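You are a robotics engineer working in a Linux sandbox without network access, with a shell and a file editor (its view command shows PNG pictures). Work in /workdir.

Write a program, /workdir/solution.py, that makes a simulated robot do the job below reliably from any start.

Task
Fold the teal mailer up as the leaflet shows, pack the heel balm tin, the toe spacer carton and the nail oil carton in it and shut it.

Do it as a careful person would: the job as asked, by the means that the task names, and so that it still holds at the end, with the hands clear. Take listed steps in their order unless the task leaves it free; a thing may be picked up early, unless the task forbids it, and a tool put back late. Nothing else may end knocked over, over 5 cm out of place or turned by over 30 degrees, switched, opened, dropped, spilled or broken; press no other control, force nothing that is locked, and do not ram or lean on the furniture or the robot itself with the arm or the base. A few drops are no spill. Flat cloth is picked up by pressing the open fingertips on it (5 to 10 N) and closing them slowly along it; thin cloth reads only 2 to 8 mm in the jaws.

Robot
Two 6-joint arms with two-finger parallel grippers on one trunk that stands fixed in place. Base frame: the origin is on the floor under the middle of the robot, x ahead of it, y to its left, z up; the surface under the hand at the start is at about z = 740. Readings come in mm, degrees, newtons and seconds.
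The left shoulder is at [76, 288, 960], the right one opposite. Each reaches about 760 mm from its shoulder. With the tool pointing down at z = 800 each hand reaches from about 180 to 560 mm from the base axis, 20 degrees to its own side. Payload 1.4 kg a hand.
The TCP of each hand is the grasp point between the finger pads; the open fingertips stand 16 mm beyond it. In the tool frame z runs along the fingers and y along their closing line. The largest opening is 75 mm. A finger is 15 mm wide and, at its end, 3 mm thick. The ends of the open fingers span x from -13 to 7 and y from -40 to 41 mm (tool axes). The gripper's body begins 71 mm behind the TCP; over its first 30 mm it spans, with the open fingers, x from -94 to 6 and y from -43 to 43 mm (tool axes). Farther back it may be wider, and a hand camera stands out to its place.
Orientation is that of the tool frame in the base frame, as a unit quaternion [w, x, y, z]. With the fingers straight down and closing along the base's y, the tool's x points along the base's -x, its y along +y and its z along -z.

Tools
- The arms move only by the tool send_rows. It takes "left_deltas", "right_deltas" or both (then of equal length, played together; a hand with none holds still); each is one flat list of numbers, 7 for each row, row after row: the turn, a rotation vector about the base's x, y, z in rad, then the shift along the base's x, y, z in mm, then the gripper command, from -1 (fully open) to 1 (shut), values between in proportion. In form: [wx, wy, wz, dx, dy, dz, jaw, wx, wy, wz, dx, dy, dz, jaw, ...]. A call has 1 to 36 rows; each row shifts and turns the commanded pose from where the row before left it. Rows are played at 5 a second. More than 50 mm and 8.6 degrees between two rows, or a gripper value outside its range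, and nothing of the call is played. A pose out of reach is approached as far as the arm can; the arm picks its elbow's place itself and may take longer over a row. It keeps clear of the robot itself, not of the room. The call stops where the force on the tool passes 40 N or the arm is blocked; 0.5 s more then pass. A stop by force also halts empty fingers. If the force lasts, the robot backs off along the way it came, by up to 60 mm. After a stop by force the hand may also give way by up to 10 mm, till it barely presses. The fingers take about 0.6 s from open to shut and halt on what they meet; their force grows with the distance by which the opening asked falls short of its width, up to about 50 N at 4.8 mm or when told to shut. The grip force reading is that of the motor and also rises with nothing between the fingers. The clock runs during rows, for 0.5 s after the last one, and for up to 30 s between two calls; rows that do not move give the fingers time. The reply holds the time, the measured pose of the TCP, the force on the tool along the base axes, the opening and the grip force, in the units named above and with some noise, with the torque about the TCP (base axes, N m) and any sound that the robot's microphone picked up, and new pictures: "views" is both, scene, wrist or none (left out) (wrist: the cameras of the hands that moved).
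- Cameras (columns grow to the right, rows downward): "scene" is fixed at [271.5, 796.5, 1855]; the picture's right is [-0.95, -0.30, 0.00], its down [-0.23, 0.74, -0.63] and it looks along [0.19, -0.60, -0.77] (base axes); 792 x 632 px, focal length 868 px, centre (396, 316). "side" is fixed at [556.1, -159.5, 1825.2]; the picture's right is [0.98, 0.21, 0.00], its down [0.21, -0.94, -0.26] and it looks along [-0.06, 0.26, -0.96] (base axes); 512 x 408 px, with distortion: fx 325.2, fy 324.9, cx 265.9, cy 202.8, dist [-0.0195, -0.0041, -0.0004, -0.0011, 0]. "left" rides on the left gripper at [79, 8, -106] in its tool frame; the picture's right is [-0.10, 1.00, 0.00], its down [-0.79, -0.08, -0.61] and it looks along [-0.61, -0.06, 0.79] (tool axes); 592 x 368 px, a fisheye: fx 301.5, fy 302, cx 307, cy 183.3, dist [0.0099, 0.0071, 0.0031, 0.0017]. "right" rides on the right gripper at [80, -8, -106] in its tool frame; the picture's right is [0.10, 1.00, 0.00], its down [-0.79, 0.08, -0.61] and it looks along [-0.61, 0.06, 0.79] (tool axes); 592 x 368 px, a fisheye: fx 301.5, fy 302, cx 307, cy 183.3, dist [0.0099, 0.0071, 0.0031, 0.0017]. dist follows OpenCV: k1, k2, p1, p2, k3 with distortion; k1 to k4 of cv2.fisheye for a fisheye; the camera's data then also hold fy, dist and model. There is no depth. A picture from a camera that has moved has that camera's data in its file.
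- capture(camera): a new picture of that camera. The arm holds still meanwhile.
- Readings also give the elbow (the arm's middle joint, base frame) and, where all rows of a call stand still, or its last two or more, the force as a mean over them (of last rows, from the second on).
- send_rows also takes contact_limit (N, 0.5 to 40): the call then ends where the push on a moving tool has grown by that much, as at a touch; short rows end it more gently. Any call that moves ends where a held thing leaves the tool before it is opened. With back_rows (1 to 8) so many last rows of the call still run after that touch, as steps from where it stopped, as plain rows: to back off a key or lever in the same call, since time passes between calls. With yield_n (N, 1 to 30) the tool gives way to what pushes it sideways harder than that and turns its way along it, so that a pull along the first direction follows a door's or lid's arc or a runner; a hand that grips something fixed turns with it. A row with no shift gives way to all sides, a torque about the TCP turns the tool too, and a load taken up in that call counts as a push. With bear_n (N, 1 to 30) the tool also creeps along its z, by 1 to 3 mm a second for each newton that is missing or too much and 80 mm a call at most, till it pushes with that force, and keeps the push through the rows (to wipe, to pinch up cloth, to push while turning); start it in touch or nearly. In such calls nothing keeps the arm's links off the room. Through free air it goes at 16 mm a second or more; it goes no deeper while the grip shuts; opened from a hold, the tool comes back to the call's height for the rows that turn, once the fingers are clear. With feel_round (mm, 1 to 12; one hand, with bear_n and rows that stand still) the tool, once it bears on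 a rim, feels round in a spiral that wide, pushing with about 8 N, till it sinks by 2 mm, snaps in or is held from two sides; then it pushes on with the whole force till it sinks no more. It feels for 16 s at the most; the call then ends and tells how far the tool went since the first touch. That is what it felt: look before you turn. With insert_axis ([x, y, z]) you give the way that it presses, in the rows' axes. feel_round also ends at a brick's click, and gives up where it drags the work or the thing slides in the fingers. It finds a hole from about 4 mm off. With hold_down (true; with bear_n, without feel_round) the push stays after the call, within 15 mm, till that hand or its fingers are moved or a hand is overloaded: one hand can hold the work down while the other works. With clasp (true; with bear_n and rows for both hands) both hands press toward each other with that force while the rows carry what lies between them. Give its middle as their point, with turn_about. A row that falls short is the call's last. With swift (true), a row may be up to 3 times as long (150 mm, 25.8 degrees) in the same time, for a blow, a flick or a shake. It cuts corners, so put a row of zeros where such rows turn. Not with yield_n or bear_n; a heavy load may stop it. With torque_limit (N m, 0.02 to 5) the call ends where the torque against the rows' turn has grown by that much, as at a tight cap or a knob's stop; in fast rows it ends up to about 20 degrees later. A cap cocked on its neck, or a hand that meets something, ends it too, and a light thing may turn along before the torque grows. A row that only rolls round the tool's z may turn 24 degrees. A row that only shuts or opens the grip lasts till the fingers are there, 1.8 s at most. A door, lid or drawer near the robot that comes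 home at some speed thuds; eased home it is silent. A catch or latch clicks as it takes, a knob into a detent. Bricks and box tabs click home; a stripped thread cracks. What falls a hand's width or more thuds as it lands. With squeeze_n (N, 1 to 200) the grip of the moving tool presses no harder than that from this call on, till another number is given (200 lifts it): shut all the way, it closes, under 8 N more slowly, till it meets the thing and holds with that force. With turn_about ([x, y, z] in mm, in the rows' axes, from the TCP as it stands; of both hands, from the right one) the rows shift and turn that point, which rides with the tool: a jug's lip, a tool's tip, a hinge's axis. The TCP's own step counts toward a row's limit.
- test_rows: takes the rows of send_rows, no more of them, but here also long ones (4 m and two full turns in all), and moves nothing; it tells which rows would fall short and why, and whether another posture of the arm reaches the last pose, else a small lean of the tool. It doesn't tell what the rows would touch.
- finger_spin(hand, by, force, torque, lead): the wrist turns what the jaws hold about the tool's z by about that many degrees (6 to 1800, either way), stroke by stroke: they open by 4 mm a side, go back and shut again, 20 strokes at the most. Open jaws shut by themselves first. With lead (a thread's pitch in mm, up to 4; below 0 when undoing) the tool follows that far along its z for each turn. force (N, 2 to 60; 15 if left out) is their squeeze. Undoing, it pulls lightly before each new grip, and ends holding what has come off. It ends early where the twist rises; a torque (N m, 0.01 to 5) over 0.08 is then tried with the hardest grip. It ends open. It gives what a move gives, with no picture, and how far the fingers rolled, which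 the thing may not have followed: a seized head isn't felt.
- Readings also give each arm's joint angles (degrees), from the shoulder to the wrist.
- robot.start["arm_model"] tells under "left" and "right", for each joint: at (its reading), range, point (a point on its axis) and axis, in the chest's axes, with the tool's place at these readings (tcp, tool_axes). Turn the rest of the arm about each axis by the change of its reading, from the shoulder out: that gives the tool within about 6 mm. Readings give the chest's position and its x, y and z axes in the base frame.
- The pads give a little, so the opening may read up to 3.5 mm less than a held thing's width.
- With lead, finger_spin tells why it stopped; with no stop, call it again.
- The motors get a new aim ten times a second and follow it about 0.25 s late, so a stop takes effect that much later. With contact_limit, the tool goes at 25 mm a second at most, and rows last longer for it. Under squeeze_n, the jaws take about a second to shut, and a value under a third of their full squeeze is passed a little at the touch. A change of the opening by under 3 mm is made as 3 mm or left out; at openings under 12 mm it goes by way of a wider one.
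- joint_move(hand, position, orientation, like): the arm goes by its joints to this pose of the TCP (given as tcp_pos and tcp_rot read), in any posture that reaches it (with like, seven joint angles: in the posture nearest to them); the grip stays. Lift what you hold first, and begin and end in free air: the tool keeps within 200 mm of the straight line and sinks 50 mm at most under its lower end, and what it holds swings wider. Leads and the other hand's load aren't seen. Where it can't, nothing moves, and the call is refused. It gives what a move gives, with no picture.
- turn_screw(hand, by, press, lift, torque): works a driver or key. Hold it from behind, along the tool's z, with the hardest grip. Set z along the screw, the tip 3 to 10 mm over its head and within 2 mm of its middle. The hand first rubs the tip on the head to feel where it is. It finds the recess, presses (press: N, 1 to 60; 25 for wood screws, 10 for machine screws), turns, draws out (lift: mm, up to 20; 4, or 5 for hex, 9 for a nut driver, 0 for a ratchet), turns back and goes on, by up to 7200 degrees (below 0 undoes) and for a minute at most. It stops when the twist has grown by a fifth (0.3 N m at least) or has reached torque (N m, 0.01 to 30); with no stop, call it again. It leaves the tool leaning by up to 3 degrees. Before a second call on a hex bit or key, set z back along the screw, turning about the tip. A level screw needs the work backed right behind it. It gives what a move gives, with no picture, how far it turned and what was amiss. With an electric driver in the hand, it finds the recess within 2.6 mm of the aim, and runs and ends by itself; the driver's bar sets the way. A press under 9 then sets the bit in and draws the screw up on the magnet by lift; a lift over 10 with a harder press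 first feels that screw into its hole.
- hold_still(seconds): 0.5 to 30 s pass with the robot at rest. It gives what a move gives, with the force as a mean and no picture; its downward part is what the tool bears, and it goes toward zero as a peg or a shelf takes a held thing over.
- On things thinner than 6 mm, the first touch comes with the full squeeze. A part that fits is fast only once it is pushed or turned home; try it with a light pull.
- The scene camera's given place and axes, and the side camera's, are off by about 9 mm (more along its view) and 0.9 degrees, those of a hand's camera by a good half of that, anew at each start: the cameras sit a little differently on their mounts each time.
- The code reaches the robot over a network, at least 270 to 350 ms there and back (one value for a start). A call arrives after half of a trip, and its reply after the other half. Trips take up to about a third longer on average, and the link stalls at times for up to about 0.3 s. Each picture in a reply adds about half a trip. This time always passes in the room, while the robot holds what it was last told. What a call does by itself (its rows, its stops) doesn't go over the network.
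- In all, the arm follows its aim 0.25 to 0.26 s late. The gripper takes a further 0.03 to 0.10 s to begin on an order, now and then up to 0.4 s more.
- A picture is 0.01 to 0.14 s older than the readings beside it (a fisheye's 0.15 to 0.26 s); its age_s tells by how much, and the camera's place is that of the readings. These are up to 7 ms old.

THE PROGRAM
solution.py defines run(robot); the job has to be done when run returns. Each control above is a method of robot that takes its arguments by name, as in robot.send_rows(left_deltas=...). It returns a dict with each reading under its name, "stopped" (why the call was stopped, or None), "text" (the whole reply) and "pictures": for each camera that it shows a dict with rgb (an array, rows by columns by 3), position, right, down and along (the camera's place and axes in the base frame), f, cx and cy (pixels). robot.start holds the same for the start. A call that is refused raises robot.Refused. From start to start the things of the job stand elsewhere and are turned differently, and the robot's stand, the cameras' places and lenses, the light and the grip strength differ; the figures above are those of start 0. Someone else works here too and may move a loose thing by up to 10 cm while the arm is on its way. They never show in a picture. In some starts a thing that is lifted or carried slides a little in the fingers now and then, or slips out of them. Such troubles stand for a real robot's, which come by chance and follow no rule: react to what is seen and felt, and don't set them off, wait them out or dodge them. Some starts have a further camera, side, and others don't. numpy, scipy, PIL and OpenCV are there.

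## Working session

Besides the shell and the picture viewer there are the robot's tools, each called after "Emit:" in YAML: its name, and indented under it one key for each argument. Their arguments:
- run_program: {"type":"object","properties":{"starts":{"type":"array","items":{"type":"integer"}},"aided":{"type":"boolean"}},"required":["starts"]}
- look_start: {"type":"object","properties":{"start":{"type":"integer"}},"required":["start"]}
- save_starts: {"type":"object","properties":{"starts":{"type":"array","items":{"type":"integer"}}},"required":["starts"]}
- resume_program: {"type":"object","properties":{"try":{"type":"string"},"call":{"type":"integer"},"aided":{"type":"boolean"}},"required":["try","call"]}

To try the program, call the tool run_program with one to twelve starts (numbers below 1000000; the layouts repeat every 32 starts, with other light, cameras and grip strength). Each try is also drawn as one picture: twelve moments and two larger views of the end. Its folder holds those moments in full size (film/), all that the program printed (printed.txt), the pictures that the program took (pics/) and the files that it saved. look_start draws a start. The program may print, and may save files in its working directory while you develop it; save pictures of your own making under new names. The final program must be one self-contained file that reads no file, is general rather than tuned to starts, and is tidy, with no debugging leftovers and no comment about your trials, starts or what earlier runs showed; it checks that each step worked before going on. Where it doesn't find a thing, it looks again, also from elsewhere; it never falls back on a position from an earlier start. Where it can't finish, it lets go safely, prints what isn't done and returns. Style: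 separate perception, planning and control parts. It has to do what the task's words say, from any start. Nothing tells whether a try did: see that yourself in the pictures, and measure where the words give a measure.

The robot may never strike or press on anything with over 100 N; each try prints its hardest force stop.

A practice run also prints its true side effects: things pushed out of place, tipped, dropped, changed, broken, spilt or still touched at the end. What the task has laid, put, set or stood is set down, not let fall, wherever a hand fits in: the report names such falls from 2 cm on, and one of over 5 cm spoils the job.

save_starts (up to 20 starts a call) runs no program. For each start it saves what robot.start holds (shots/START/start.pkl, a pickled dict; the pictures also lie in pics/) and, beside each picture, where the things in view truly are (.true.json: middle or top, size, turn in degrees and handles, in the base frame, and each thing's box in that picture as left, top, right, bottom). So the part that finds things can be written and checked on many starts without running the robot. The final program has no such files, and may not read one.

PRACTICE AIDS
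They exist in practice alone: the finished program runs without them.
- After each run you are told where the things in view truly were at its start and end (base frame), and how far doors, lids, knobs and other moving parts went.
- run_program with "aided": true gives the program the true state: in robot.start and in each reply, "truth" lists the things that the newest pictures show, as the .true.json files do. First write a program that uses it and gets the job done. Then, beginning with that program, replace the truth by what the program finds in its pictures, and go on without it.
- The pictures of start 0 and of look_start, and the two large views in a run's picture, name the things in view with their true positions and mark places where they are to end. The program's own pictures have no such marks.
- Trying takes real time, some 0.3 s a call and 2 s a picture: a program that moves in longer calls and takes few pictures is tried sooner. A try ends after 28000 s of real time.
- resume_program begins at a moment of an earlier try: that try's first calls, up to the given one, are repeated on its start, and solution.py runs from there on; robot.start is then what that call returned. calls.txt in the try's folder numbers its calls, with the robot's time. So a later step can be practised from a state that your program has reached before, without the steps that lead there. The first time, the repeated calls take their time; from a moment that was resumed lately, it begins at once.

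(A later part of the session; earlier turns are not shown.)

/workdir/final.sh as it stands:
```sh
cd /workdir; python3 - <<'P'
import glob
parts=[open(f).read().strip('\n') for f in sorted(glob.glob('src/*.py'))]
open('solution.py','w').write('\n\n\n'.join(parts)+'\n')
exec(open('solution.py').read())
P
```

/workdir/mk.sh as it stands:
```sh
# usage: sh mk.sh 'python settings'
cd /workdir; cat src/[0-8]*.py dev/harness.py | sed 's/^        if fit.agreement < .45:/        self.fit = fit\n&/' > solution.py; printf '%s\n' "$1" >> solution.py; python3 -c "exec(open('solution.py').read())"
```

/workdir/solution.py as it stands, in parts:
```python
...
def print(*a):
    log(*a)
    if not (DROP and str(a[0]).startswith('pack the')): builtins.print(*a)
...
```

Emit:
resume_program:
  try: "098_start229"
  call: 377
  aided: true

```text
start 229: the program ran to its end; ended at 1015 s after 106 calls; force stops 0; side effects: none; picture: runs/104_start229/film.png
truly, at the start (base frame, mm): teal mailer middle [393.0, 211.0, 741.0], turned -78.0 degrees; heel balm tin middle [478.0, -283.0, 756.0], turned 33.0 degrees; teal mailer inside top [397.0, 212.0, 743.0], turned -78.0 degrees; toe spacer carton middle [428.0, -219.0, 756.0], turned 38.0 degrees; nail oil carton middle [382.0, -160.0, 757.0], turned 43.0 degrees; teal mailer right front ear middle [331.0, 67.0, 741.0], turned to -0.0 degrees (shut 90.0, open 0.0); teal mailer front wall middle [302.0, 191.0, 741.0], turned to 0.0 degrees (shut 90.0, open 0.0); teal mailer right outer wall middle [422.0, 80.0, 741.0], turned to 0.0 degrees (shut 90.0, open 0.0); order board middle [430.0, -221.0, 744.0], turned 38.0 degrees; teal mailer right wall top middle [429.0, 45.0, 741.0], turned to 0.0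 degrees (shut 90.0, open 0.0); teal mailer right inner wall middle [437.0, 12.0, 741.0], turned to 0.0 degrees (shut 90.0, open 0.0); teal mailer right back ear middle [510.0, 107.0, 741.0], turned to 0.0 degrees (shut 90.0, open 0.0); teal mailer back wall middle [484.0, 231.0, 741.0], turned to -0.0 degrees (shut 90.0, open 0.0); teal mailer left front ear middle [276.0, 316.0, 741.0], turned to -0.0 degrees (shut 90.0, open 0.0); teal mailer left outer wall middle [363.0, 343.0, 741.0], turned to 0.0 degrees (shut 90.0, open 0.0); teal mailer left wall top middle [356.0, 377.0, 741.0], turned to 0.0 degrees (shut 90.0, open 0.0)
truly, at the end (base frame, mm): teal mailer left wall top middle [396.0, 185.0, 805.0], turned to 87.4 degrees (shut 90.0, open 0.0); teal mailer left outer wall middle [396.0, 188.0, 773.0], turned to 89.6 degrees (shut 90.0, open 0.0); teal mailer left lid wing middle [397.0, 176.0, 779.0], turned to 90.7 degrees (shut 90.0, open 0.0); teal mailer left inner wall middle [397.0, 181.0, 774.0], turned to 91.9 degrees (shut 90.0, open 0.0); order board middle [430.0, -221.0, 744.0], turned 38.0 degrees; teal mailer lid middle [402.0, 85.0, 802.0], turned to 91.4 degrees (shut 90.0, open 0.0); teal mailer front wall middle [340.0, 82.0, 773.0], turned to 89.3 degrees (shut 90.0, open 0.0); teal mailer tuck flap middle [343.0, 82.0, 772.0], turned to 88.2 degrees (shut 90.0, open 0.0); teal mailer back wall middle [462.0, 88.0, 773.0], turned to 90.8 degrees (shut 90.0, open 0.0); teal mailer right wall top middle [406.0, -15.0, 805.0], turned to 87.7 degrees (shut 90.0, open 0.0); teal mailer right outer wall middle [407.0, -19.0, 773.0], turned to 89.6 degrees (shut 90.0, open 0.0); teal mailer right inner wall middle [406.0, -12.0, 774.0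], turned to 91.7 degrees (shut 90.0, open 0.0)
truly, parts that move: teal mailer right front ear turns from 90 (shut) to 0 (open) degrees: -0 at the start, -0 to 89.5 on the way, 89.5 at the end; teal mailer front wall turns from 90 (shut) to 0 (open) degrees: 0 at the start, 0 to 90.4 on the way, 89.3 at the end; teal mailer right outer wall turns from 90 (shut) to 0 (open) degrees: 0 at the start, 0 to 89.6 on the way, 89.6 at the end; teal mailer right wall top turns from 90 (shut) to 0 (open) degrees: 0 at the start, 0 to 87.7 on the way, 87.7 at the end; teal mailer right inner wall turns from 90 (shut) to 0 (open) degrees: 0 at the start, 0 to 91.7 on the way, 91.7 at the end; teal mailer right back ear turns from 90 (shut) to 0 (open) degrees: 0 at the start, 0 to 0 on the way, 0 at the end; teal mailer back wall turns from 90 (shut) to 0 (open) degrees: -0 at the start, -0 to 91.2 on the way, 90.8 at the end; teal mailer left front ear turns from 90 (shut) to 0 (open) degrees: -0 at the start, -0 to -0 on the way, -0 at the end
UNDONE []
wall 11:51:40 11:56:27 calls 483 time 1013.4 real 286
```

```bash
cd /workdir && d=$(ls -d runs/*_start229 | tail -1); echo $d; awk '/# shut the lid/{p=1} p' $d/trace.txt | grep -v -e travel -e REFUSED | cut -c1-150
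```

```text
runs/104_start229
# shut the lid @439 t=940 real=165
 = lead_tuck_in Lik=8@0/29 lean=22 along=22 stop_u=8 stop_v=48 stop_camera=159 side=-1 camera=-1 
   [442] look r 0.92 [406 85 1] err [8 3 0]  
      ~443 move r at [-69 22 128] short [1 -1 0] w 46.0
   [444] peek [406 85 1] err [8 3 0] li=55(-3) tu=50(+0) 
   [447] look l 0.95 [406 85 1] err [9 3 0]  
      ~448 move l at [62 22 50] short [0 0 3] w 0.0
   [449] peek [406 85 1] err [9 3 0]  
      ~450 move r at [-50 22 109] short [2 4 6] w 46.0
   [451] peek [412 83 2] err [3 5 -1] ba=90(+3) li=59(-10) tu=89(+15) 
   [453] look l 0.91 [412 83 2] err [9 2 0]  
      ~454 move r at [-45 22 94] short [-1 4 5] w 46.0
   [455] peek [413 83 2] err [8 2 0] li=54(+2) tu=116(+6) 
      ~456 move r at [-54 22 67] short [-5 3 -5] w 31.9
   [457] peek [413 83 2] err [8 2 0] li=70(+0) tu=115(-1) 
      ~458 move r at [-40 22 78] short [-12 1 -5] w 45.2
   [459] peek [405 85 2] err [16 1 -0] fr=88(+2) li=79(+1) tu=97(+1) 
      ~460 move l at [85 22 80] short [-1 -1 -3] w 0.0
   [461] peek [405 85 2] err [16 0 -1]  
      ~462 move r at [-41 22 69] short [-13 0 -13] w 44.8
   [463] peek [405 85 2] err [16 0 -1]  
      ~464 move r at [-54 7 114] short [-2 -1 -1] w 45.2
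   [465] peek [402 85 3] err [19 0 -1] fr=88(+2) 
      ~466 move r at [-54 7 159] short [-0 -1 2] w 74.9
   [467] peek [402 85 3] err [19 0 -1]  
   [472] look lr 0.94 moved[-11 3 1] [402 85 3] err [8 3 -0] tu=98(-10) 
# shut the lid @472 t=995 real=261
 = press_lid Rik=12@0/9 v=0 lean_u=-10 lean_v=0 camera=180 left push=14 
   [475] look l 0.86 [402 85 3] err [8 3 -0] tu=98(-11) 
      ~476 move l at [-40 -0 63] short [3 -0 2] w 0.0
      ~477 move l at [-47 -0 113] short [-0 1 -0] w 0.0
   [479] look l 0.95 [409 88 3] li=90 RW=90
   [483] look lr 0.92 [408 87 3] 
UNDONE []
wall 11:51:40 11:56:27 calls 483 time 1013.4 real 286
```

```bash
cd /workdir && sh mk.sh "$(cat dev/r222.txt)
MAXTRY=7; SNAP={'lead_tuck_in':('scene',)}"
```

```text
(no output)
```

Emit:
resume_program:
  try: "090_start222"
  call: 397
  aided: true

```text
start 222: the program ran to its end; ended at 1039 s after 80 calls; force stops 0; side effects: none; picture: runs/105_start222/film.png
truly, at the start (base frame, mm): teal mailer middle [438.0, 176.0, 741.0], turned -108.0 degrees; heel balm tin middle [495.0, -271.0, 756.0], turned 81.0 degrees; teal mailer inside top [442.0, 175.0, 743.0], turned -108.0 degrees; toe spacer carton middle [415.0, -266.0, 756.0], turned 87.0 degrees; nail oil carton middle [340.0, -261.0, 757.0], turned 92.0 degrees; teal mailer right front ear middle [312.0, 82.0, 741.0], turned to -0.0 degrees (shut 90.0, open 0.0); order board middle [418.0, -266.0, 744.0], turned 86.0 degrees; teal mailer right wall top middle [387.0, 14.0, 741.0], turned to 0.0 degrees (shut 90.0, open 0.0); teal mailer right outer wall middle [397.0, 48.0, 741.0], turned to 0.0 degrees (shut 90.0, open 0.0); teal mailer right inner wall middle [376.0, -18.0, 741.0], turned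 to 0.0 degrees (shut 90.0, open 0.0); teal mailer front wall middle [349.0, 204.0, 741.0], turned to 0.0 degrees (shut 90.0, open 0.0); teal mailer right back ear middle [487.0, 27.0, 741.0], turned to 0.0 degrees (shut 90.0, open 0.0); teal mailer back wall middle [527.0, 148.0, 741.0], turned to -0.0 degrees (shut 90.0, open 0.0); teal mailer left front ear middle [389.0, 325.0, 741.0], turned to -0.0 degrees (shut 90.0, open 0.0); teal mailer right lid wing middle [580.0, 10.0, 741.0], turned to 0.0 degrees (shut 90.0, open 0.0); teal mailer left outer wall middle [478.0, 305.0, 741.0], turned to 0.0 degrees (shut 90.0, open 0.0)
truly, at the end (base frame, mm): teal mailer middle [394.0, 89.0, 741.0], turned -86.0 degrees; heel balm tin middle [425.0, 151.0, 751.0], turned 94.0 degrees; teal mailer inside top [398.0, 90.0, 743.0], turned -86.0 degrees; toe spacer carton middle [419.0, 32.0, 751.0], turned -176.0 degrees; nail oil carton middle [412.0, 83.0, 752.0], turned 4.0 degrees; teal mailer left wall top middle [388.0, 189.0, 805.0], turned to 85.7 degrees (shut 90.0, open 0.0); order board middle [418.0, -266.0, 744.0], turned 86.0 degrees; teal mailer left outer wall middle [387.0, 193.0, 773.0], turned to 89.6 degrees (shut 90.0, open 0.0); teal mailer left lid wing middle [389.0, 181.0, 779.0], turned to 89.5 degrees (shut 90.0, open 0.0); teal mailer left inner wall middle [388.0, 186.0, 774.0], turned to 93.6 degrees (shut 90.0, open 0.0); teal mailer lid middle [394.0, 89.0, 802.0], turned to 91.2 degrees (shut 90.0, open 0.0); teal mailer front wall middle [332.0, 86.0, 773.0], turned to 89.3 degrees (shut 90.0, open 0.0); teal mailer tuck flap middle [335.0, 86.0, 772.0], turned to 88.4 degrees (shut 90.0, open 0.0); teal mailer back wall middle [455.0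, 93.0, 773.0], turned to 91.0 degrees (shut 90.0, open 0.0); teal mailer right wall top middle [400.0, -11.0, 805.0], turned to 86.9 degrees (shut 90.0, open 0.0); teal mailer right outer wall middle [400.0, -14.0, 773.0], turned to 89.6 degrees (shut 90.0, open 0.0)
truly, parts that move: teal mailer right front ear turns from 90 (shut) to 0 (open) degrees: -0 at the start, -0 to 89.6 on the way, 89.5 at the end; teal mailer right wall top turns from 90 (shut) to 0 (open) degrees: 0 at the start, 0 to 86.9 on the way, 86.9 at the end; teal mailer right outer wall turns from 90 (shut) to 0 (open) degrees: 0 at the start, 0 to 89.6 on the way, 89.6 at the end; teal mailer right inner wall turns from 90 (shut) to 0 (open) degrees: 0 at the start, 0 to 92.5 on the way, 92.5 at the end; teal mailer front wall turns from 90 (shut) to 0 (open) degrees: 0 at the start, 0 to 91.1 on the way, 89.3 at the end; teal mailer right back ear turns from 90 (shut) to 0 (open) degrees: 0 at the start, 0 to 89.6 on the way, 89.6 at the end; teal mailer back wall turns from 90 (shut) to 0 (open) degrees: -0 at the start, -0 to 91.2 on the way, 91 at the end; teal mailer left front ear turns from 90 (shut) to 0 (open) degrees: -0 at the start, -0 to -0 on the way, -0 at the end
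shut the lid: the lid does not follow the finger
UNDONE []
wall 11:57:17 12:01:19 calls 429 time 1036.8 real 242
```

```bash
cd /workdir && d=$(ls -d runs/*_start222 | tail -1); echo $d; grep -v -e travel -e REFUSED -e '~' $d/trace.txt | cut -c1-130
```

```text
runs/105_start222
   [352] look lr 0.88 moved[12 -2 -1] [405 90 4] err [-9 -4 -1] fr=91(-1) li=-2(-0) LT=86(+1) LW=90(-1) RT=87(+0) RW=91(+2) tu=62(
# shut the lid @352 t=892 real=4
 = lead_tuck_in Lik=10@0/29 lean=22 along=22 stop_u=13 stop_v=48 stop_camera=159 side=-1 camera=-1 
   [356] look r 0.88 [405 90 4] err [-8 -4 -1] RI=92(+0) 
   [358] peek [405 90 4] err [-8 -4 -1] ba=91(-1) li=9(+37) tu=110(-23) 
   [362] look l 0.89 [405 90 4] err [-8 -5 -1]  
shut the lid: the lid does not follow the finger
   [372] look lr 0.92 [405 90 4] err [-9 -4 -1] li=1(-0) tu=70(-1) 
# shut the lid @372 t=929 real=62
 = bend_lid Lik=12@10/19 lean=-27 along=25 tilt=-6 side=1 camera=-1 
   [375] look l 0.86 [405 90 4] err [-6 -4 -1]  
   [383] look lr 0.90 moved[-7 -2 -0] [398 89 4] err [-6 -5 -1] li=46(-2) 
# shut the lid @383 t=957 real=104
 = lead_tuck_in Rtrunk=4@14/28 lean=33 along=16 stop_u=13 stop_v=47 stop_camera=166 side=-1 camera=-1 
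   [386] look r 0.95 [398 89 4] err [-7 -5 -1]  
   [388] peek [398 89 4] err [-7 -5 -1]  
   [391] look l 0.92 [398 89 4] err [-5 -4 -1]  
   [393] peek [398 89 4] err [-5 -4 -1]  
   [395] peek [398 89 3] err [-6 -5 -1] li=50(-1) tu=106(-2) 
   [397] look l 0.89 [398 89 3] err [-5 -5 -1]  
   [399] peek [398 90 3] err [-5 -5 -1] ba=91(+3) tu=124(-2) 
   TEXT 400 ['stopped in row 4 (right hand): the held thing left the tool; the commanded pose is now the measured one']
   [402] peek [399 90 3] err [-5 -6 -1] li=70(+0) tu=125(-11) 
   [404] peek [396 90 3] err [-3 -6 -1] fr=87(+3) li=78(+2) tu=98(-0) 
   [406] peek [396 90 3] err [-3 -6 -1]  
   [408] peek [396 90 3] err [-3 -6 -1]  
   [410] peek [394 89 4] err [-0 -5 -1] fr=89(+1) tu=99(-5) 
   [412] peek [394 90 4] err [-0 -5 -1]  
   [417] look lr 0.94 [394 89 4] err [-4 -5 -1] tu=99(-10) 
# shut the lid @417 t=1014 real=212
 = press_lid Lik=11@0/9 v=0 lean_u=-10 lean_v=0 camera=180 right push=14 
   [421] look r 0.93 [394 89 4] err [-5 -4 -1] tu=99(-11) 
   [425] look r 0.92 [394 89 4] err [-7 -3 -1] fr=89(+1) li=91(-2) tu=88(+0) 
   [429] look lr 0.89 [394 89 4] err [-8 -5 -1]  
UNDONE []
wall 11:57:17 12:01:19 calls 429 time 1036.8 real 242
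```

```bash
cd /workdir && sh final.sh; awk 'length>120' solution.py | wc -l; wc -l solution.py; rm -rf src_ctx21b; cp -r src src_ctx21b; grep -nE "SPOIL|RESUME|truth|pickle|open\(" solution.py; python3 - <<'P'
import ast,re,collections
src=open('solution.py').read(); t=ast.parse(src)
words=collections.Counter(re.findall(r'[A-Za-z_]\w*',src))
names=[n.name for n in ast.walk(t) if isinstance(n,(ast.FunctionDef,ast.ClassDef))]
for n in t.body:
    if isinstance(n,ast.Assign): names+=[x.id for tg in n.targets for x in ast.walk(tg) if isinstance(x,ast.Name)]
    if isinstance(n,(ast.Import,ast.ImportFrom)): names+=[(a.asname or a.name) for a in n.names]
print('unused:',[n for n in names if words[n]<2 and not n.startswith('__')])
P
sed -n 1,30p solution.py
```

```text
0
2765 solution.py
unused: ['run']
"""Folds a die-cut mailer, packs three things in it and shuts it.

Lengths are in mm, angles in degrees and forces in N.  The mailer's frame has
its origin on the table under the middle of the base, x toward the lid, y to
the left and z up.
"""
import collections
import copy
import itertools
import re
from functools import partial

import cv2
import numpy as np
from scipy.signal import fftconvolve

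# ======================================================================
# Geometry
# ======================================================================

X, Y, Z = np.eye(3)
DOWN = np.diag([-1., 1., -1.])
TABLE_Z = 740.


def vec(*values):
    return np.array(values, float)


def sin(angle):
```

Emit:
run_program:
  starts: [252,253,254,255,256,257,258,259,260,261,262,263]
  aided: false

```text
start 252: the program ran to its end; ended at 966 s after 420 calls; force stops 0; side effects: none; picture: runs/106_start252/film.png
truly, at the start (base frame, mm): teal mailer middle [421.0, 283.0, 741.0], turned -92.0 degrees; heel balm tin middle [287.0, -171.0, 756.0], turned -80.0 degrees; teal mailer inside top [425.0, 283.0, 743.0], turned -92.0 degrees; toe spacer carton middle [365.0, -150.0, 756.0], turned -74.0 degrees; nail oil carton middle [437.0, -129.0, 757.0], turned -69.0 degrees; teal mailer front wall middle [328.0, 286.0, 741.0], turned to 0.0 degrees (shut 90.0, open 0.0); order board middle [362.0, -150.0, 744.0], turned -74.0 degrees; teal mailer right front ear middle [324.0, 159.0, 741.0], turned to -0.0 degrees (shut 90.0, open 0.0); teal mailer right outer wall middle [415.0, 148.0, 741.0], turned to 0.0 degrees (shut 90.0, open 0.0); teal mailer back wall middle [514.0, 279.0, 741.0], turned to -0.0 degrees (shut 90.0, open 0.0); teal mailer left front ear middle [334.0, 414.0, 741.0], turned to -0.0 degrees (shut 90.0, open 0.0); teal mailer left outer wall middle [426.0, 418.0, 741.0], turned to 0.0 degrees (shut 90.0, open 0.0); teal mailer right wall top middle [414.0, 113.0, 741.0], turned to 0.0 degrees (shut 90.0, open 0.0); teal mailer right back ear middle [507.0, 152.0, 741.0], turned to 0.0 degrees (shut 90.0, open 0.0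); teal mailer left wall top middle [428.0, 452.0, 741.0], turned to 0.0 degrees (shut 90.0, open 0.0); teal mailer right inner wall middle [412.0, 79.0, 741.0], turned to 0.0 degrees (shut 90.0, open 0.0)
truly, at the end (base frame, mm): teal mailer middle [389.0, 92.0, 741.0], turned -84.0 degrees; heel balm tin middle [381.0, 141.0, 752.0], turned -122.0 degrees; teal mailer inside top [393.0, 92.0, 743.0], turned -84.0 degrees; toe spacer carton middle [395.0, 30.0, 751.0], turned 5.0 degrees; nail oil carton middle [397.0, 79.0, 752.0], turned -174.0 degrees; teal mailer left wall top middle [378.0, 191.0, 805.0], turned to 82.8 degrees (shut 90.0, open 0.0); teal mailer left outer wall middle [378.0, 195.0, 773.0], turned to 89.6 degrees (shut 90.0, open 0.0); teal mailer left front ear middle [344.0, 187.0, 772.0], turned to 89.5 degrees (shut 90.0, open 0.0); teal mailer left lid wing middle [379.0, 183.0, 779.0], turned to 90.2 degrees (shut 90.0, open 0.0); teal mailer left inner wall middle [379.0, 188.0, 774.0], turned to 96.5 degrees (shut 90.0, open 0.0); teal mailer left back ear middle [411.0, 195.0, 771.0], turned to 89.6 degrees (shut 90.0, open 0.0); order board middle [362.0, -150.0, 744.0], turned -74.0 degrees; teal mailer lid middle [390.0, 92.0, 802.0], turned to 91.1 degrees (shut 90.0, open 0.0); teal mailer front wall middle [328.0, 85.0, 773.0], turned to 89.2 degrees (shut 90.0, open 0.0); teal mailer tuck flap middle [331.0, 85.0, 772.0], turned to 88.5 degrees (shut 90.0, open 0.0); teal mailer back wall middle [450.0, 99.0, 773.0], turned to 91.1 degrees (shut 90.0, open 0.0)
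truly, parts that move: teal mailer front wall turns from 90 (shut) to 0 (open) degrees: 0 at the start, 0 to 144.6 on the way, 89.2 at the end; teal mailer right front ear turns from 90 (shut) to 0 (open) degrees: -0 at the start, -14 to 171.5 on the way, 89.5 at the end; teal mailer right outer wall turns from 90 (shut) to 0 (open) degrees: 0 at the start, 0 to 90.4 on the way, 89.6 at the end; teal mailer back wall turns from 90 (shut) to 0 (open) degrees: -0 at the start, -0 to 157.9 on the way, 91.1 at the end; teal mailer left front ear turns from 90 (shut) to 0 (open) degrees: -0 at the start, -14 to 169.6 on the way, 89.5 at the end; teal mailer left outer wall turns from 90 (shut) to 0 (open) degrees: 0 at the start, 0 to 90.4 on the way, 89.6 at the end; teal mailer right wall top turns from 90 (shut) to 0 (open) degrees: 0 at the start, 0 to 97.3 on the way, 89.7 at the end; teal mailer right back ear turns from 90 (shut) to 0 (open) degrees: 0 at the start, -59 to 159.5 on the way, 89.5 at the end
The mailer is packed and shut.

start 253: the program ran to its end; ended at 899 s after 388 calls; force stops 0; side effects: none; picture: runs/106_start253/film.png
truly, at the start (base frame, mm): teal mailer middle [374.0, 233.0, 741.0], turned -76.0 degrees; heel balm tin middle [444.0, -214.0, 756.0], turned 63.0 degrees; teal mailer inside top [378.0, 234.0, 743.0], turned -76.0 degrees; toe spacer carton middle [369.0, -183.0, 756.0], turned 68.0 degrees; nail oil carton middle [300.0, -155.0, 757.0], turned 73.0 degrees; order board middle [372.0, -184.0, 744.0], turned 68.0 degrees; teal mailer front wall middle [284.0, 211.0, 741.0], turned to 0.0 degrees (shut 90.0, open 0.0); teal mailer right front ear middle [315.0, 87.0, 741.0], turned to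 -0.0 degrees (shut 90.0, open 0.0); teal mailer right outer wall middle [406.0, 102.0, 741.0], turned to 0.0 degrees (shut 90.0, open 0.0); teal mailer right inner wall middle [423.0, 35.0, 741.0], turned to 0.0 degrees (shut 90.0, open 0.0); teal mailer left front ear middle [254.0, 335.0, 741.0], turned to -0.0 degrees (shut 90.0, open 0.0); teal mailer right wall top middle [415.0, 68.0, 741.0], turned to 0.0 degrees (shut 90.0, open 0.0); teal mailer left outer wall middle [342.0, 364.0, 741.0], turned to 0.0 degrees (shut 90.0, open 0.0); teal mailer back wall middle [464.0, 255.0, 741.0], turned to -0.0 degrees (shut 90.0, open 0.0); teal mailer right back ear middle [494.0, 131.0, 741.0], turned to 0.0 degrees (shut 90.0, open 0.0); teal mailer left wall top middle [333.0, 398.0, 741.0], turned to 0.0 degrees (shut 90.0, open 0.0)
truly, at the end (base frame, mm): teal mailer middle [366.0, 90.0, 741.0], turned -84.0 degrees; heel balm tin middle [360.0, 148.0, 752.0], turned 22.0 degrees; teal mailer inside top [370.0, 91.0, 743.0], turned -84.0 degrees; toe spacer carton middle [374.0, 37.0, 751.0], turned 7.0 degrees; nail oil carton middle [374.0, 87.0, 752.0], turned 9.0 degrees; teal mailer left wall top middle [355.0, 190.0, 805.0], turned to 87.8 degrees (shut 90.0, open 0.0); teal mailer left outer wall middle [355.0, 193.0, 773.0], turned to 89.6 degrees (shut 90.0, open 0.0); teal mailer left lid wing middle [356.0, 181.0, 780.0], turned to 90.6 degrees (shut 90.0, open 0.0); teal mailer left front ear middle [321.0, 186.0, 772.0], turned to 89.5 degrees (shut 90.0, open 0.0); teal mailer left inner wall middle [356.0, 186.0, 774.0], turned to 91.5 degrees (shut 90.0, open 0.0); teal mailer left back ear middle [389.0, 193.0, 771.0], turned to 89.6 degrees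 (shut 90.0, open 0.0); order board middle [372.0, -184.0, 744.0], turned 68.0 degrees; teal mailer lid middle [367.0, 90.0, 803.0], turned to 90.1 degrees (shut 90.0, open 0.0); teal mailer tuck flap middle [308.0, 84.0, 774.0], turned to 89.5 degrees (shut 90.0, open 0.0); teal mailer front wall middle [305.0, 84.0, 773.0], turned to 89.3 degrees (shut 90.0, open 0.0); teal mailer back wall middle [427.0, 97.0, 773.0], turned to 91.0 degrees (shut 90.0, open 0.0)
truly, parts that move: teal mailer front wall turns from 90 (shut) to 0 (open) degrees: 0 at the start, 0 to 144.8 on the way, 89.3 at the end; teal mailer right front ear turns from 90 (shut) to 0 (open) degrees: -0 at the start, -14.2 to 167 on the way, 89.5 at the end; teal mailer right outer wall turns from 90 (shut) to 0 (open) degrees: 0 at the start, 0 to 90.4 on the way, 89.6 at the end; teal mailer right inner wall turns from 90 (shut) to 0 (open) degrees: 0 at the start, 0 to 110.5 on the way, 97 at the end; teal mailer left front ear turns from 90 (shut) to 0 (open) degrees: -0 at the start, -14.2 to 170.7 on the way, 89.5 at the end; teal mailer right wall top turns from 90 (shut) to 0 (open) degrees: 0 at the start, 0 to 97.7 on the way, 82.3 at the end; teal mailer left outer wall turns from 90 (shut) to 0 (open) degrees: 0 at the start, 0 to 90.4 on the way, 89.6 at the end; teal mailer back wall turns from 90 (shut) to 0 (open) degrees: -0 at the start, -0 to 161.1 on the way, 91 at the end
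The mailer is packed and shut.

start 254: the program ran to its end; ended at 845 s after 372 calls; force stops 0; side effects: none; picture: runs/106_start254/film.png
truly, at the start (base frame, mm): teal mailer middle [438.0, 176.0, 741.0], turned -108.0 degrees; heel balm tin middle [495.0, -271.0, 756.0], turned 81.0 degrees; teal mailer inside top [442.0, 175.0, 743.0], turned -108.0 degrees; toe spacer carton middle [415.0, -266.0, 756.0], turned 87.0 degrees; nail oil carton middle [340.0, -261.0, 757.0], turned 92.0 degrees; order board middle [418.0, -266.0, 744.0], turned 86.0 degrees; teal mailer right front ear middle [312.0, 82.0, 741.0], turned to -0.0 degrees (shut 90.0, open 0.0); teal mailer front wall middle [349.0, 204.0, 741.0], turned to 0.0 degrees (shut 90.0, open 0.0); teal mailer right outer wall middle [397.0, 48.0, 741.0], turned to 0.0 degrees (shut 90.0, open 0.0); teal mailer right wall top middle [387.0, 14.0, 741.0], turned to 0.0 degrees (shut 90.0, open 0.0); teal mailer right inner wall middle [376.0, -18.0, 741.0], turned to 0.0 degrees (shut 90.0, open 0.0); teal mailer right back ear middle [487.0, 27.0, 741.0], turned to 0.0 degrees (shut 90.0, open 0.0); teal mailer back wall middle [527.0, 148.0, 741.0], turned to -0.0 degrees (shut 90.0, open 0.0); teal mailer left front ear middle [389.0, 325.0, 741.0], turned to -0.0 degrees (shut 90.0, open 0.0); teal mailer left outer wall middle [478.0, 305.0, 741.0], turned to 0.0 degrees (shut 90.0, open 0.0); teal mailer right lid wing middle [580.0, 10.0, 741.0], turned to 0.0 degrees (shut 90.0, open 0.0)
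truly, at the end (base frame, mm): teal mailer middle [383.0, 89.0, 741.0], turned -83.0 degrees; heel balm tin middle [383.0, 146.0, 752.0], turned 81.0 degrees; teal mailer inside top [387.0, 89.0, 743.0], turned -83.0 degrees; toe spacer carton middle [396.0, 29.0, 751.0], turned 7.0 degrees; nail oil carton middle [394.0, 82.0, 752.0], turned 10.0 degrees; teal mailer left wall top middle [370.0, 188.0, 805.0], turned to 84.9 degrees (shut 90.0, open 0.0); order board middle [418.0, -266.0, 744.0], turned 86.0 degrees; teal mailer left lid wing middle [369.0, 179.0, 786.0], turned to 91.0 degrees (shut 90.0, open 0.0); teal mailer left outer wall middle [370.0, 192.0, 773.0], turned to 89.6 degrees (shut 90.0, open 0.0); teal mailer left front ear middle [336.0, 184.0, 772.0], turned to 89.5 degrees (shut 90.0, open 0.0); teal mailer left inner wall middle [371.0, 184.0, 774.0], turned to 94.5 degrees (shut 90.0, open 0.0); teal mailer left back ear middle [403.0, 192.0, 771.0], turned to 89.6 degrees (shut 90.0, open 0.0); teal mailer lid middle [384.0, 89.0, 809.0], turned to 85.0 degrees (shut 90.0, open 0.0); teal mailer tuck flap middle [325.0, 81.0, 785.0], turned to 94.1 degrees (shut 90.0, open 0.0); teal mailer front wall middle [321.0, 81.0, 773.0], turned to 89.3 degrees (shut 90.0, open 0.0); teal mailer back wall middle [443.0, 97.0, 773.0], turned to 90.8 degrees (shut 90.0, open 0.0)
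truly, parts that move: teal mailer right front ear turns from 90 (shut) to 0 (open) degrees: -0 at the start, -13.9 to 168.1 on the way, 89.5 at the end; teal mailer front wall turns from 90 (shut) to 0 (open) degrees: 0 at the start, 0 to 144.6 on the way, 89.3 at the end; teal mailer right outer wall turns from 90 (shut) to 0 (open) degrees: 0 at the start, 0 to 90.4 on the way, 89.6 at the end; teal mailer right wall top turns from 90 (shut) to 0 (open) degrees: 0 at the start, 0 to 94.7 on the way, 85.8 at the end; teal mailer right inner wall turns from 90 (shut) to 0 (open) degrees: 0 at the start, 0 to 109.6 on the way, 93.6 at the end; teal mailer right back ear turns from 90 (shut) to 0 (open) degrees: 0 at the start, -57.6 to 156.5 on the way, 89.5 at the end; teal mailer back wall turns from 90 (shut) to 0 (open) degrees: -0 at the start, -0 to 157.5 on the way, 90.8 at the end; teal mailer left front ear turns from 90 (shut) to 0 (open) degrees: -0 at the start, -13.9 to 166.5 on the way, 89.5 at the end
The mailer is packed and shut.

start 255: the program ran to its end; ended at 885 s after 386 calls; force stops 0; side effects: none; picture: runs/106_start255/film.png
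truly, at the start (base frame, mm): teal mailer middle [404.0, 186.0, 741.0], turned -119.0 degrees; heel balm tin middle [450.0, -305.0, 756.0], turned 15.0 degrees; teal mailer inside top [408.0, 184.0, 743.0], turned -119.0 degrees; toe spacer carton middle [421.0, -229.0, 756.0], turned 21.0 degrees; nail oil carton middle [395.0, -159.0, 757.0], turned 26.0 degrees; teal mailer front wall middle [323.0, 231.0, 741.0], turned to 0.0 degrees (shut 90.0, open 0.0); teal mailer right outer wall middle [339.0, 68.0, 741.0], turned to 0.0 degrees (shut 90.0, open 0.0); teal mailer right front ear middle [262.0, 119.0, 741.0], turned to -0.0 degrees (shut 90.0, open 0.0); teal mailer back wall middle [486.0, 141.0, 741.0], turned to -0.0 degrees (shut 90.0, open 0.0); teal mailer right wall top middle [322.0, 37.0, 741.0], turned to 0.0 degrees (shut 90.0, open 0.0); teal mailer right back ear middle [423.0, 30.0, 741.0], turned to 0.0 degrees (shut 90.0, open 0.0); teal mailer right inner wall middle [306.0, 7.0, 741.0], turned to 0.0 degrees (shut 90.0, open 0.0); teal mailer left front ear middle [385.0, 342.0, 741.0], turned to -0.0 degrees (shut 90.0, open 0.0); teal mailer left outer wall middle [469.0, 304.0, 741.0], turned to 0.0 degrees (shut 90.0, open 0.0); teal mailer left back ear middle [546.0, 253.0, 741.0], turned to 0.0 degrees (shut 90.0, open 0.0); teal mailer left wall top middle [486.0, 335.0, 741.0], turned to 0.0 degrees (shut 90.0, open 0.0)
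truly, at the end (base frame, mm): teal mailer middle [375.0, 87.0, 741.0], turned -84.0 degrees; heel balm tin middle [370.0, 144.0, 752.0], turned 99.0 degrees; teal mailer inside top [379.0, 88.0, 743.0], turned -84.0 degrees; toe spacer carton middle [389.0, 33.0, 751.0], turned 5.0 degrees; nail oil carton middle [382.0, 87.0, 752.0], turned 6.0 degrees; teal mailer left wall top middle [365.0, 187.0, 805.0], turned to 86.7 degrees (shut 90.0, open 0.0); order board middle [422.0, -232.0, 744.0], turned 21.0 degrees; teal mailer left outer wall middle [365.0, 190.0, 773.0], turned to 89.6 degrees (shut 90.0, open 0.0); teal mailer left front ear middle [331.0, 183.0, 772.0], turned to 89.5 degrees (shut 90.0, open 0.0); teal mailer left lid wing middle [367.0, 178.0, 779.0], turned to 91.0 degrees (shut 90.0, open 0.0); teal mailer left inner wall middle [366.0, 183.0, 774.0], turned to 92.7 degrees (shut 90.0, open 0.0); teal mailer left back ear middle [399.0, 190.0, 771.0], turned to 89.6 degrees (shut 90.0, open 0.0); teal mailer lid middle [376.0, 87.0, 802.0], turned to 91.3 degrees (shut 90.0, open 0.0); teal mailer front wall middle [314.0, 81.0, 773.0], turned to 89.3 degrees (shut 90.0, open 0.0); teal mailer tuck flap middle [317.0, 81.0, 772.0], turned to 88.3 degrees (shut 90.0, open 0.0); teal mailer back wall middle [436.0, 93.0, 773.0], turned to 90.9 degrees (shut 90.0, open 0.0)
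truly, parts that move: teal mailer front wall turns from 90 (shut) to 0 (open) degrees: 0 at the start, 0 to 144.4 on the way, 89.3 at the end; teal mailer right outer wall turns from 90 (shut) to 0 (open) degrees: 0 at the start, 0 to 90.4 on the way, 89.6 at the end; teal mailer right front ear turns from 90 (shut) to 0 (open) degrees: -0 at the start, -13.5 to 171.9 on the way, 89.5 at the end; teal mailer back wall turns from 90 (shut) to 0 (open) degrees: -0 at the start, -0.2 to 161 on the way, 90.9 at the end; teal mailer right wall top turns from 90 (shut) to 0 (open) degrees: 0 at the start, 0 to 97.8 on the way, 84.6 at the end; teal mailer right back ear turns from 90 (shut) to 0 (open) degrees: 0 at the start, -71.8 to 158.8 on the way, 89.5 at the end; teal mailer right inner wall turns from 90 (shut) to 0 (open) degrees: 0 at the start, 0 to 111.3 on the way, 94.8 at the end; teal mailer left front ear turns from 90 (shut) to 0 (open) degrees: -0 at the start, -13.6 to 166.4 on the way, 89.5 at the end
The mailer is packed and shut.

start 256: the program ran to its end; ended at 927 s after 405 calls; force stops 0; side effects: none; picture: runs/106_start256/film.png
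truly, at the start (base frame, mm): teal mailer middle [357.0, 34.0, 741.0], turned -76.0 degrees; heel balm tin middle [579.0, -226.0, 756.0], turned 132.0 degrees; teal mailer inside top [360.0, 35.0, 743.0], turned -76.0 degrees; toe spacer carton middle [524.0, -285.0, 756.0], turned 137.0 degrees; nail oil carton middle [473.0, -340.0, 757.0], turned 142.0 degrees; teal mailer front wall middle [266.0, 12.0, 741.0], turned to 0.0 degrees (shut 90.0, open 0.0); teal mailer left front ear middle [237.0, 136.0, 741.0], turned to -0.0 degrees (shut 90.0, open 0.0); teal mailer left outer wall middle [325.0, 165.0, 741.0], turned to 0.0 degrees (shut 90.0, open 0.0); teal mailer left wall top middle [316.0, 199.0, 741.0], turned to 0.0 degrees (shut 90.0, open 0.0); teal mailer right front ear middle [298.0, -111.0, 741.0], turned to -0.0 degrees (shut 90.0, open 0.0); teal mailer back wall middle [447.0, 56.0, 741.0], turned to -0.0 degrees (shut 90.0, open 0.0); teal mailer left inner wall middle [308.0, 232.0, 741.0], turned to 0.0 degrees (shut 90.0, open 0.0); teal mailer left back ear middle [415.0, 180.0, 741.0], turned to 0.0 degrees (shut 90.0, open 0.0); teal mailer right outer wall middle [389.0, -97.0, 741.0], turned to 0.0 degrees (shut 90.0, open 0.0); teal mailer right wall top middle [397.0, -131.0, 741.0], turned to 0.0 degrees (shut 90.0, open 0.0); teal mailer right inner wall middle [405.0, -164.0, 741.0], turned to 0.0 degrees (shut 90.0, open 0.0)
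truly, at the end (base frame, mm): teal mailer middle [370.0, 90.0, 741.0], turned -83.0 degrees; heel balm tin middle [365.0, 149.0, 752.0], turned 177.0 degrees; teal mailer inside top [374.0, 91.0, 743.0], turned -83.0 degrees; toe spacer carton middle [386.0, 38.0, 751.0], turned -173.0 degrees; nail oil carton middle [376.0, 87.0, 752.0], turned -172.0 degrees; teal mailer left wall top middle [358.0, 190.0, 805.0], turned to 82.4 degrees (shut 90.0, open 0.0); teal mailer left outer wall middle [357.0, 193.0, 773.0], turned to 89.6 degrees (shut 90.0, open 0.0); teal mailer left lid wing middle [359.0, 181.0, 779.0], turned to 90.3 degrees (shut 90.0, open 0.0); teal mailer left front ear middle [323.0, 185.0, 772.0], turned to 89.5 degrees (shut 90.0, open 0.0); teal mailer left inner wall middle [358.0, 186.0, 774.0], turned to 96.9 degrees (shut 90.0, open 0.0); teal mailer left back ear middle [391.0, 194.0, 771.0], turned to 89.6 degrees (shut 90.0, open 0.0); order board middle [526.0, -283.0, 744.0], turned 137.0 degrees; teal mailer lid middle [370.0, 90.0, 802.0], turned to 91.0 degrees (shut 90.0, open 0.0); teal mailer front wall middle [309.0, 82.0, 773.0], turned to 89.2 degrees (shut 90.0, open 0.0); teal mailer tuck flap middle [312.0, 83.0, 772.0], turned to 88.6 degrees (shut 90.0, open 0.0); teal mailer back wall middle [431.0, 98.0, 773.0], turned to 91.2 degrees (shut 90.0, open 0.0)
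truly, parts that move: teal mailer front wall turns from 90 (shut) to 0 (open) degrees: 0 at the start, 0 to 144 on the way, 89.2 at the end; teal mailer left front ear turns from 90 (shut) to 0 (open) degrees: -0 at the start, -12.7 to 166.3 on the way, 89.5 at the end; teal mailer left outer wall turns from 90 (shut) to 0 (open) degrees: 0 at the start, 0 to 90.4 on the way, 89.6 at the end; teal mailer left wall top turns from 90 (shut) to 0 (open) degrees: 0 at the start, 0 to 98.2 on the way, 82.4 at the end; teal mailer right front ear turns from 90 (shut) to 0 (open) degrees: -0 at the start, -12.7 to 171.1 on the way, 89.5 at the end; teal mailer back wall turns from 90 (shut) to 0 (open) degrees: -0 at the start, -0.2 to 161.2 on the way, 91.2 at the end; teal mailer left inner wall turns from 90 (shut) to 0 (open) degrees: 0 at the start, 0 to 104.6 on the way, 96.9 at the end; teal mailer left back ear turns from 90 (shut) to 0 (open) degrees: 0 at the start, -72.4 to 155.6 on the way, 89.6 at the end
The mailer is packed and shut.

start 257: the program ran to its end; ended at 904 s after 402 calls; force stops 1, the hardest at 40 N; side effects: none; picture: runs/106_start257/film.png
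truly, at the start (base frame, mm): teal mailer middle [471.0, 233.0, 741.0], turned -78.0 degrees; heel balm tin middle [454.0, -249.0, 756.0], turned 8.0 degrees; teal mailer inside top [475.0, 234.0, 743.0], turned -78.0 degrees; toe spacer carton middle [435.0, -170.0, 756.0], turned 14.0 degrees; nail oil carton middle [418.0, -97.0, 757.0], turned 19.0 degrees; order board middle [436.0, -173.0, 744.0], turned 14.0 degrees; teal mailer front wall middle [381.0, 213.0, 741.0], turned to 0.0 degrees (shut 90.0, open 0.0); teal mailer right front ear middle [409.0, 89.0, 741.0], turned to -0.0 degrees (shut 90.0, open 0.0); teal mailer left front ear middle [355.0, 338.0, 741.0], turned to -0.0 degrees (shut 90.0, open 0.0); teal mailer right inner wall middle [515.0, 34.0, 741.0], turned to 0.0 degrees (shut 90.0, open 0.0); teal mailer right outer wall middle [500.0, 101.0, 741.0], turned to 0.0 degrees (shut 90.0, open 0.0); teal mailer right wall top middle [507.0, 67.0, 741.0], turned to 0.0 degrees (shut 90.0, open 0.0); teal mailer left outer wall middle [443.0, 365.0, 741.0], turned to 0.0 degrees (shut 90.0, open 0.0); teal mailer left wall top middle [435.0, 399.0, 741.0], turned to 0.0 degrees (shut 90.0, open 0.0); teal mailer back wall middle [562.0, 253.0, 741.0], turned to -0.0 degrees (shut 90.0, open 0.0); teal mailer left inner wall middle [428.0, 433.0, 741.0], turned to 0.0 degrees (shut 90.0, open 0.0)
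truly, at the end (base frame, mm): teal mailer middle [377.0, 89.0, 741.0], turned -84.0 degrees; heel balm tin middle [373.0, 142.0, 752.0], turned 21.0 degrees; teal mailer inside top [381.0, 90.0, 743.0], turned -84.0 degrees; toe spacer carton middle [390.0, 32.0, 751.0], turned 10.0 degrees; nail oil carton middle [382.0, 81.0, 752.0], turned 8.0 degrees; teal mailer left wall top middle [366.0, 189.0, 805.0], turned to 88.3 degrees (shut 90.0, open 0.0); teal mailer left outer wall middle [365.0, 192.0, 773.0], turned to 89.6 degrees (shut 90.0, open 0.0); teal mailer left front ear middle [331.0, 185.0, 772.0], turned to 89.5 degrees (shut 90.0, open 0.0); teal mailer left lid wing middle [367.0, 181.0, 779.0], turned to 89.1 degrees (shut 90.0, open 0.0); teal mailer left inner wall middle [366.0, 185.0, 774.0], turned to 91.1 degrees (shut 90.0, open 0.0); teal mailer left back ear middle [399.0, 193.0, 771.0], turned to 89.6 degrees (shut 90.0, open 0.0); order board middle [436.0, -173.0, 744.0], turned 14.0 degrees; teal mailer lid middle [377.0, 89.0, 802.0], turned to 91.0 degrees (shut 90.0, open 0.0); teal mailer front wall middle [315.0, 82.0, 773.0], turned to 89.2 degrees (shut 90.0, open 0.0); teal mailer tuck flap middle [318.0, 83.0, 772.0], turned to 88.6 degrees (shut 90.0, open 0.0); teal mailer back wall middle [437.0, 96.0, 773.0], turned to 91.2 degrees (shut 90.0, open 0.0)
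truly, parts that move: teal mailer front wall turns from 90 (shut) to 0 (open) degrees: 0 at the start, 0 to 144.8 on the way, 89.2 at the end; teal mailer right front ear turns from 90 (shut) to 0 (open) degrees: -0 at the start, -14.3 to 170.8 on the way, 89.5 at the end; teal mailer left front ear turns from 90 (shut) to 0 (open) degrees: -0 at the start, -14.3 to 162.6 on the way, 89.5 at the end; teal mailer right inner wall turns from 90 (shut) to 0 (open) degrees: 0 at the start, 0 to 111.1 on the way, 95.7 at the end; teal mailer right outer wall turns from 90 (shut) to 0 (open) degrees: 0 at the start, -0.1 to 90.4 on the way, 89.6 at the end; teal mailer right wall top turns from 90 (shut) to 0 (open) degrees: 0 at the start, 0 to 97.2 on the way, 83.6 at the end; teal mailer left outer wall turns from 90 (shut) to 0 (open) degrees: 0 at the start, -0.1 to 90.4 on the way, 89.6 at the end; teal mailer left wall top turns from 90 (shut) to 0 (open) degrees: 0 at the start, 0 to 98.5 on the way, 88.3 at the end
fold up the front wall: the left arm was stopped: stopped in row 12 (left hand): the force on the tool passed its limit at 40 N (the readings are from after the stop); the commanded pose is now the measured one
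The mailer is packed and shut.

start 258: the program ran to its end; ended at 949 s after 408 calls; force stops 0; side effects: none; picture: runs/106_start258/film.png
truly, at the start (base frame, mm): teal mailer middle [306.0, 136.0, 741.0], turned -75.0 degrees; heel balm tin middle [518.0, -147.0, 756.0], turned 95.0 degrees; teal mailer inside top [310.0, 137.0, 743.0], turned -75.0 degrees; toe spacer carton middle [438.0, -162.0, 756.0], turned 101.0 degrees; nail oil carton middle [364.0, -176.0, 757.0], turned 106.0 degrees; order board middle [441.0, -161.0, 744.0], turned 100.0 degrees; teal mailer right inner wall middle [361.0, -61.0, 741.0], turned to 0.0 degrees (shut 90.0, open 0.0); teal mailer front wall middle [217.0, 111.0, 741.0], turned to 0.0 degrees (shut 90.0, open 0.0); teal mailer right wall top middle [352.0, -28.0, 741.0], turned to 0.0 degrees (shut 90.0, open 0.0); teal mailer right front ear middle [252.0, -12.0, 741.0], turned to -0.0 degrees (shut 90.0, open 0.0); teal mailer right outer wall middle [342.0, 5.0, 741.0], turned to 0.0 degrees (shut 90.0, open 0.0); teal mailer back wall middle [396.0, 160.0, 741.0], turned to -0.0 degrees (shut 90.0, open 0.0); teal mailer left front ear middle [184.0, 234.0, 741.0], turned to -0.0 degrees (shut 90.0, open 0.0); teal mailer left outer wall middle [271.0, 266.0, 741.0], turned to 0.0 degrees (shut 90.0, open 0.0); teal mailer right back ear middle [429.0, 37.0, 741.0], turned to 0.0 degrees (shut 90.0, open 0.0); teal mailer left wall top middle [261.0, 299.0, 741.0], turned to 0.0 degrees (shut 90.0, open 0.0)
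truly, at the end (base frame, mm): teal mailer middle [379.0, 86.0, 741.0], turned -87.0 degrees; heel balm tin middle [380.0, 137.0, 752.0], turned 52.0 degrees; teal mailer inside top [383.0, 86.0, 743.0], turned -87.0 degrees; toe spacer carton middle [386.0, 30.0, 751.0], turned 2.0 degrees; nail oil carton middle [383.0, 81.0, 752.0], turned -177.0 degrees; teal mailer left wall top middle [374.0, 186.0, 805.0], turned to 89.4 degrees (shut 90.0, open 0.0); teal mailer left front ear middle [340.0, 184.0, 772.0], turned to 89.5 degrees (shut 90.0, open 0.0); teal mailer left outer wall middle [374.0, 189.0, 773.0], turned to 89.6 degrees (shut 90.0, open 0.0); teal mailer left lid wing middle [375.0, 177.0, 779.0], turned to 90.6 degrees (shut 90.0, open 0.0); teal mailer left inner wall middle [375.0, 182.0, 774.0], turned to 89.9 degrees (shut 90.0, open 0.0); teal mailer left back ear middle [408.0, 187.0, 771.0], turned to 89.6 degrees (shut 90.0, open 0.0); order board middle [441.0, -161.0, 744.0], turned 100.0 degrees; teal mailer lid middle [380.0, 86.0, 802.0], turned to 91.1 degrees (shut 90.0, open 0.0); teal mailer front wall middle [318.0, 83.0, 773.0], turned to 89.3 degrees (shut 90.0, open 0.0); teal mailer tuck flap middle [321.0, 83.0, 772.0], turned to 88.5 degrees (shut 90.0, open 0.0); teal mailer back wall middle [440.0, 89.0, 773.0], turned to 91.1 degrees (shut 90.0, open 0.0)
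truly, parts that move: teal mailer right inner wall turns from 90 (shut) to 0 (open) degrees: 0 at the start, 0 to 108.6 on the way, 89.6 at the end; teal mailer front wall turns from 90 (shut) to 0 (open) degrees: 0 at the start, 0 to 144.5 on the way, 89.3 at the end; teal mailer right wall top turns from 90 (shut) to 0 (open) degrees: 0 at the start, 0 to 95.2 on the way, 89.7 at the end; teal mailer right front ear turns from 90 (shut) to 0 (open) degrees: -0 at the start, -13.5 to 166.5 on the way, 89.5 at the end; teal mailer right outer wall turns from 90 (shut) to 0 (open) degrees: 0 at the start, 0 to 90.4 on the way, 89.6 at the end; teal mailer back wall turns from 90 (shut) to 0 (open) degrees: -0 at the start, -0 to 154.5 on the way, 91.1 at the end; teal mailer left front ear turns from 90 (shut) to 0 (open) degrees: -0 at the start, -13.5 to 162.3 on the way, 89.5 at the end; teal mailer left outer wall turns from 90 (shut) to 0 (open) degrees: 0 at the start, 0 to 90.4 on the way, 89.6 at the end
The mailer is packed and shut.

start 259: the program ran to its end; ended at 1050 s after 459 calls; force stops 0; side effects: none; picture: runs/106_start259/film.png
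truly, at the start (base frame, mm): teal mailer middle [405.0, 256.0, 741.0], turned -127.0 degrees; heel balm tin middle [262.0, -85.0, 756.0], turned -100.0 degrees; teal mailer inside top [409.0, 253.0, 743.0], turned -127.0 degrees; toe spacer carton middle [342.0, -93.0, 756.0], turned -95.0 degrees; nail oil carton middle [417.0, -100.0, 757.0], turned -90.0 degrees; teal mailer front wall middle [331.0, 311.0, 741.0], turned to 0.0 degrees (shut 90.0, open 0.0); teal mailer right front ear middle [256.0, 208.0, 741.0], turned to -0.0 degrees (shut 90.0, open 0.0); teal mailer right outer wall middle [325.0, 147.0, 741.0], turned to 0.0 degrees (shut 90.0, open 0.0); teal mailer right wall top middle [304.0, 119.0, 741.0], turned to 0.0 degrees (shut 90.0, open 0.0); teal mailer back wall middle [480.0, 200.0, 741.0], turned to -0.0 degrees (shut 90.0, open 0.0); teal mailer left front ear middle [408.0, 413.0, 741.0], turned to -0.0 degrees (shut 90.0, open 0.0); teal mailer right inner wall middle [284.0, 92.0, 741.0], turned to 0.0 degrees (shut 90.0, open 0.0); teal mailer right back ear middle [403.0, 99.0, 741.0], turned to 0.0 degrees (shut 90.0, open 0.0); teal mailer left outer wall middle [486.0, 364.0, 741.0], turned to 0.0 degrees (shut 90.0, open 0.0); teal mailer left wall top middle [506.0, 392.0, 741.0], turned to 0.0 degrees (shut 90.0, open 0.0); teal mailer left back ear middle [555.0, 304.0, 741.0], turned to 0.0 degrees (shut 90.0, open 0.0)
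truly, at the end (base frame, mm): teal mailer middle [397.0, 121.0, 741.0], turned -89.0 degrees; heel balm tin middle [262.0, -85.0, 756.0], turned -100.0 degrees; teal mailer inside top [401.0, 121.0, 743.0], turned -89.0 degrees; toe spacer carton middle [342.0, -93.0, 756.0], turned -95.0 degrees; nail oil carton middle [417.0, -100.0, 757.0], turned -90.0 degrees; teal mailer left lid wing middle [459.0, 237.0, 865.0], turned to 0.8 degrees (shut 90.0, open 0.0); teal mailer left inner wall middle [395.0, 281.0, 779.0], turned to 54.0 degrees (shut 90.0, open 0.0); teal mailer left front ear middle [346.0, 245.0, 772.0], turned to 26.9 degrees (shut 90.0, open 0.0); teal mailer tuck flap middle [465.0, 122.0, 952.0], turned to -1.1 degrees (shut 90.0, open 0.0); teal mailer left wall top middle [394.0, 289.0, 747.0], turned to 52.9 degrees (shut 90.0, open 0.0); teal mailer left back ear middle [432.0, 233.0, 772.0], turned to 64.4 degrees (shut 90.0, open 0.0); teal mailer left outer wall middle [395.0, 256.0, 743.0], turned to 2.7 degrees (shut 90.0, open 0.0); teal mailer lid middle [461.0, 122.0, 864.0], turned to -1.1 degrees (shut 90.0, open 0.0); teal mailer front wall middle [335.0, 120.0, 773.0], turned to 89.7 degrees (shut 90.0, open 0.0); teal mailer back wall middle [459.0, 122.0, 773.0], turned to 89.2 degrees (shut 90.0, open 0.0); order board middle [339.0, -93.0, 744.0], turned -95.0 degrees
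truly, parts that move: teal mailer front wall turns from 90 (shut) to 0 (open) degrees: 0 at the start, 0 to 144.2 on the way, 89.7 at the end; teal mailer right front ear turns from 90 (shut) to 0 (open) degrees: -0 at the start, -13.1 to 169.9 on the way, 89.5 at the end; teal mailer right outer wall turns from 90 (shut) to 0 (open) degrees: 0 at the start, 0 to 90.4 on the way, 89.6 at the end; teal mailer right wall top turns from 90 (shut) to 0 (open) degrees: 0 at the start, 0 to 98 on the way, 86.4 at the end; teal mailer back wall turns from 90 (shut) to 0 (open) degrees: -0 at the start, -0.3 to 158.3 on the way, 89.2 at the end; teal mailer left front ear turns from 90 (shut) to 0 (open) degrees: -0 at the start, -13.1 to 165.1 on the way, 26.9 at the end; teal mailer right inner wall turns from 90 (shut) to 0 (open) degrees: 0 at the start, 0 to 112.2 on the way, 93 at the end; teal mailer right back ear turns from 90 (shut) to 0 (open) degrees: 0 at the start, -60.4 to 157 on the way, 89.5 at the end
lock the left side wall: the tabs do not click home
lock the left side wall: the tabs do not click home
Not done: lock the left side wall, pack the heel balm tin, pack the toe spacer carton, pack the nail oil carton, bend the left wing, bend the right wing, bend the tuck, shut the lid

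start 260: the program ran to its end; ended at 1286 s after 540 calls; force stops 0; side effects: none; picture: runs/106_start260/film.png
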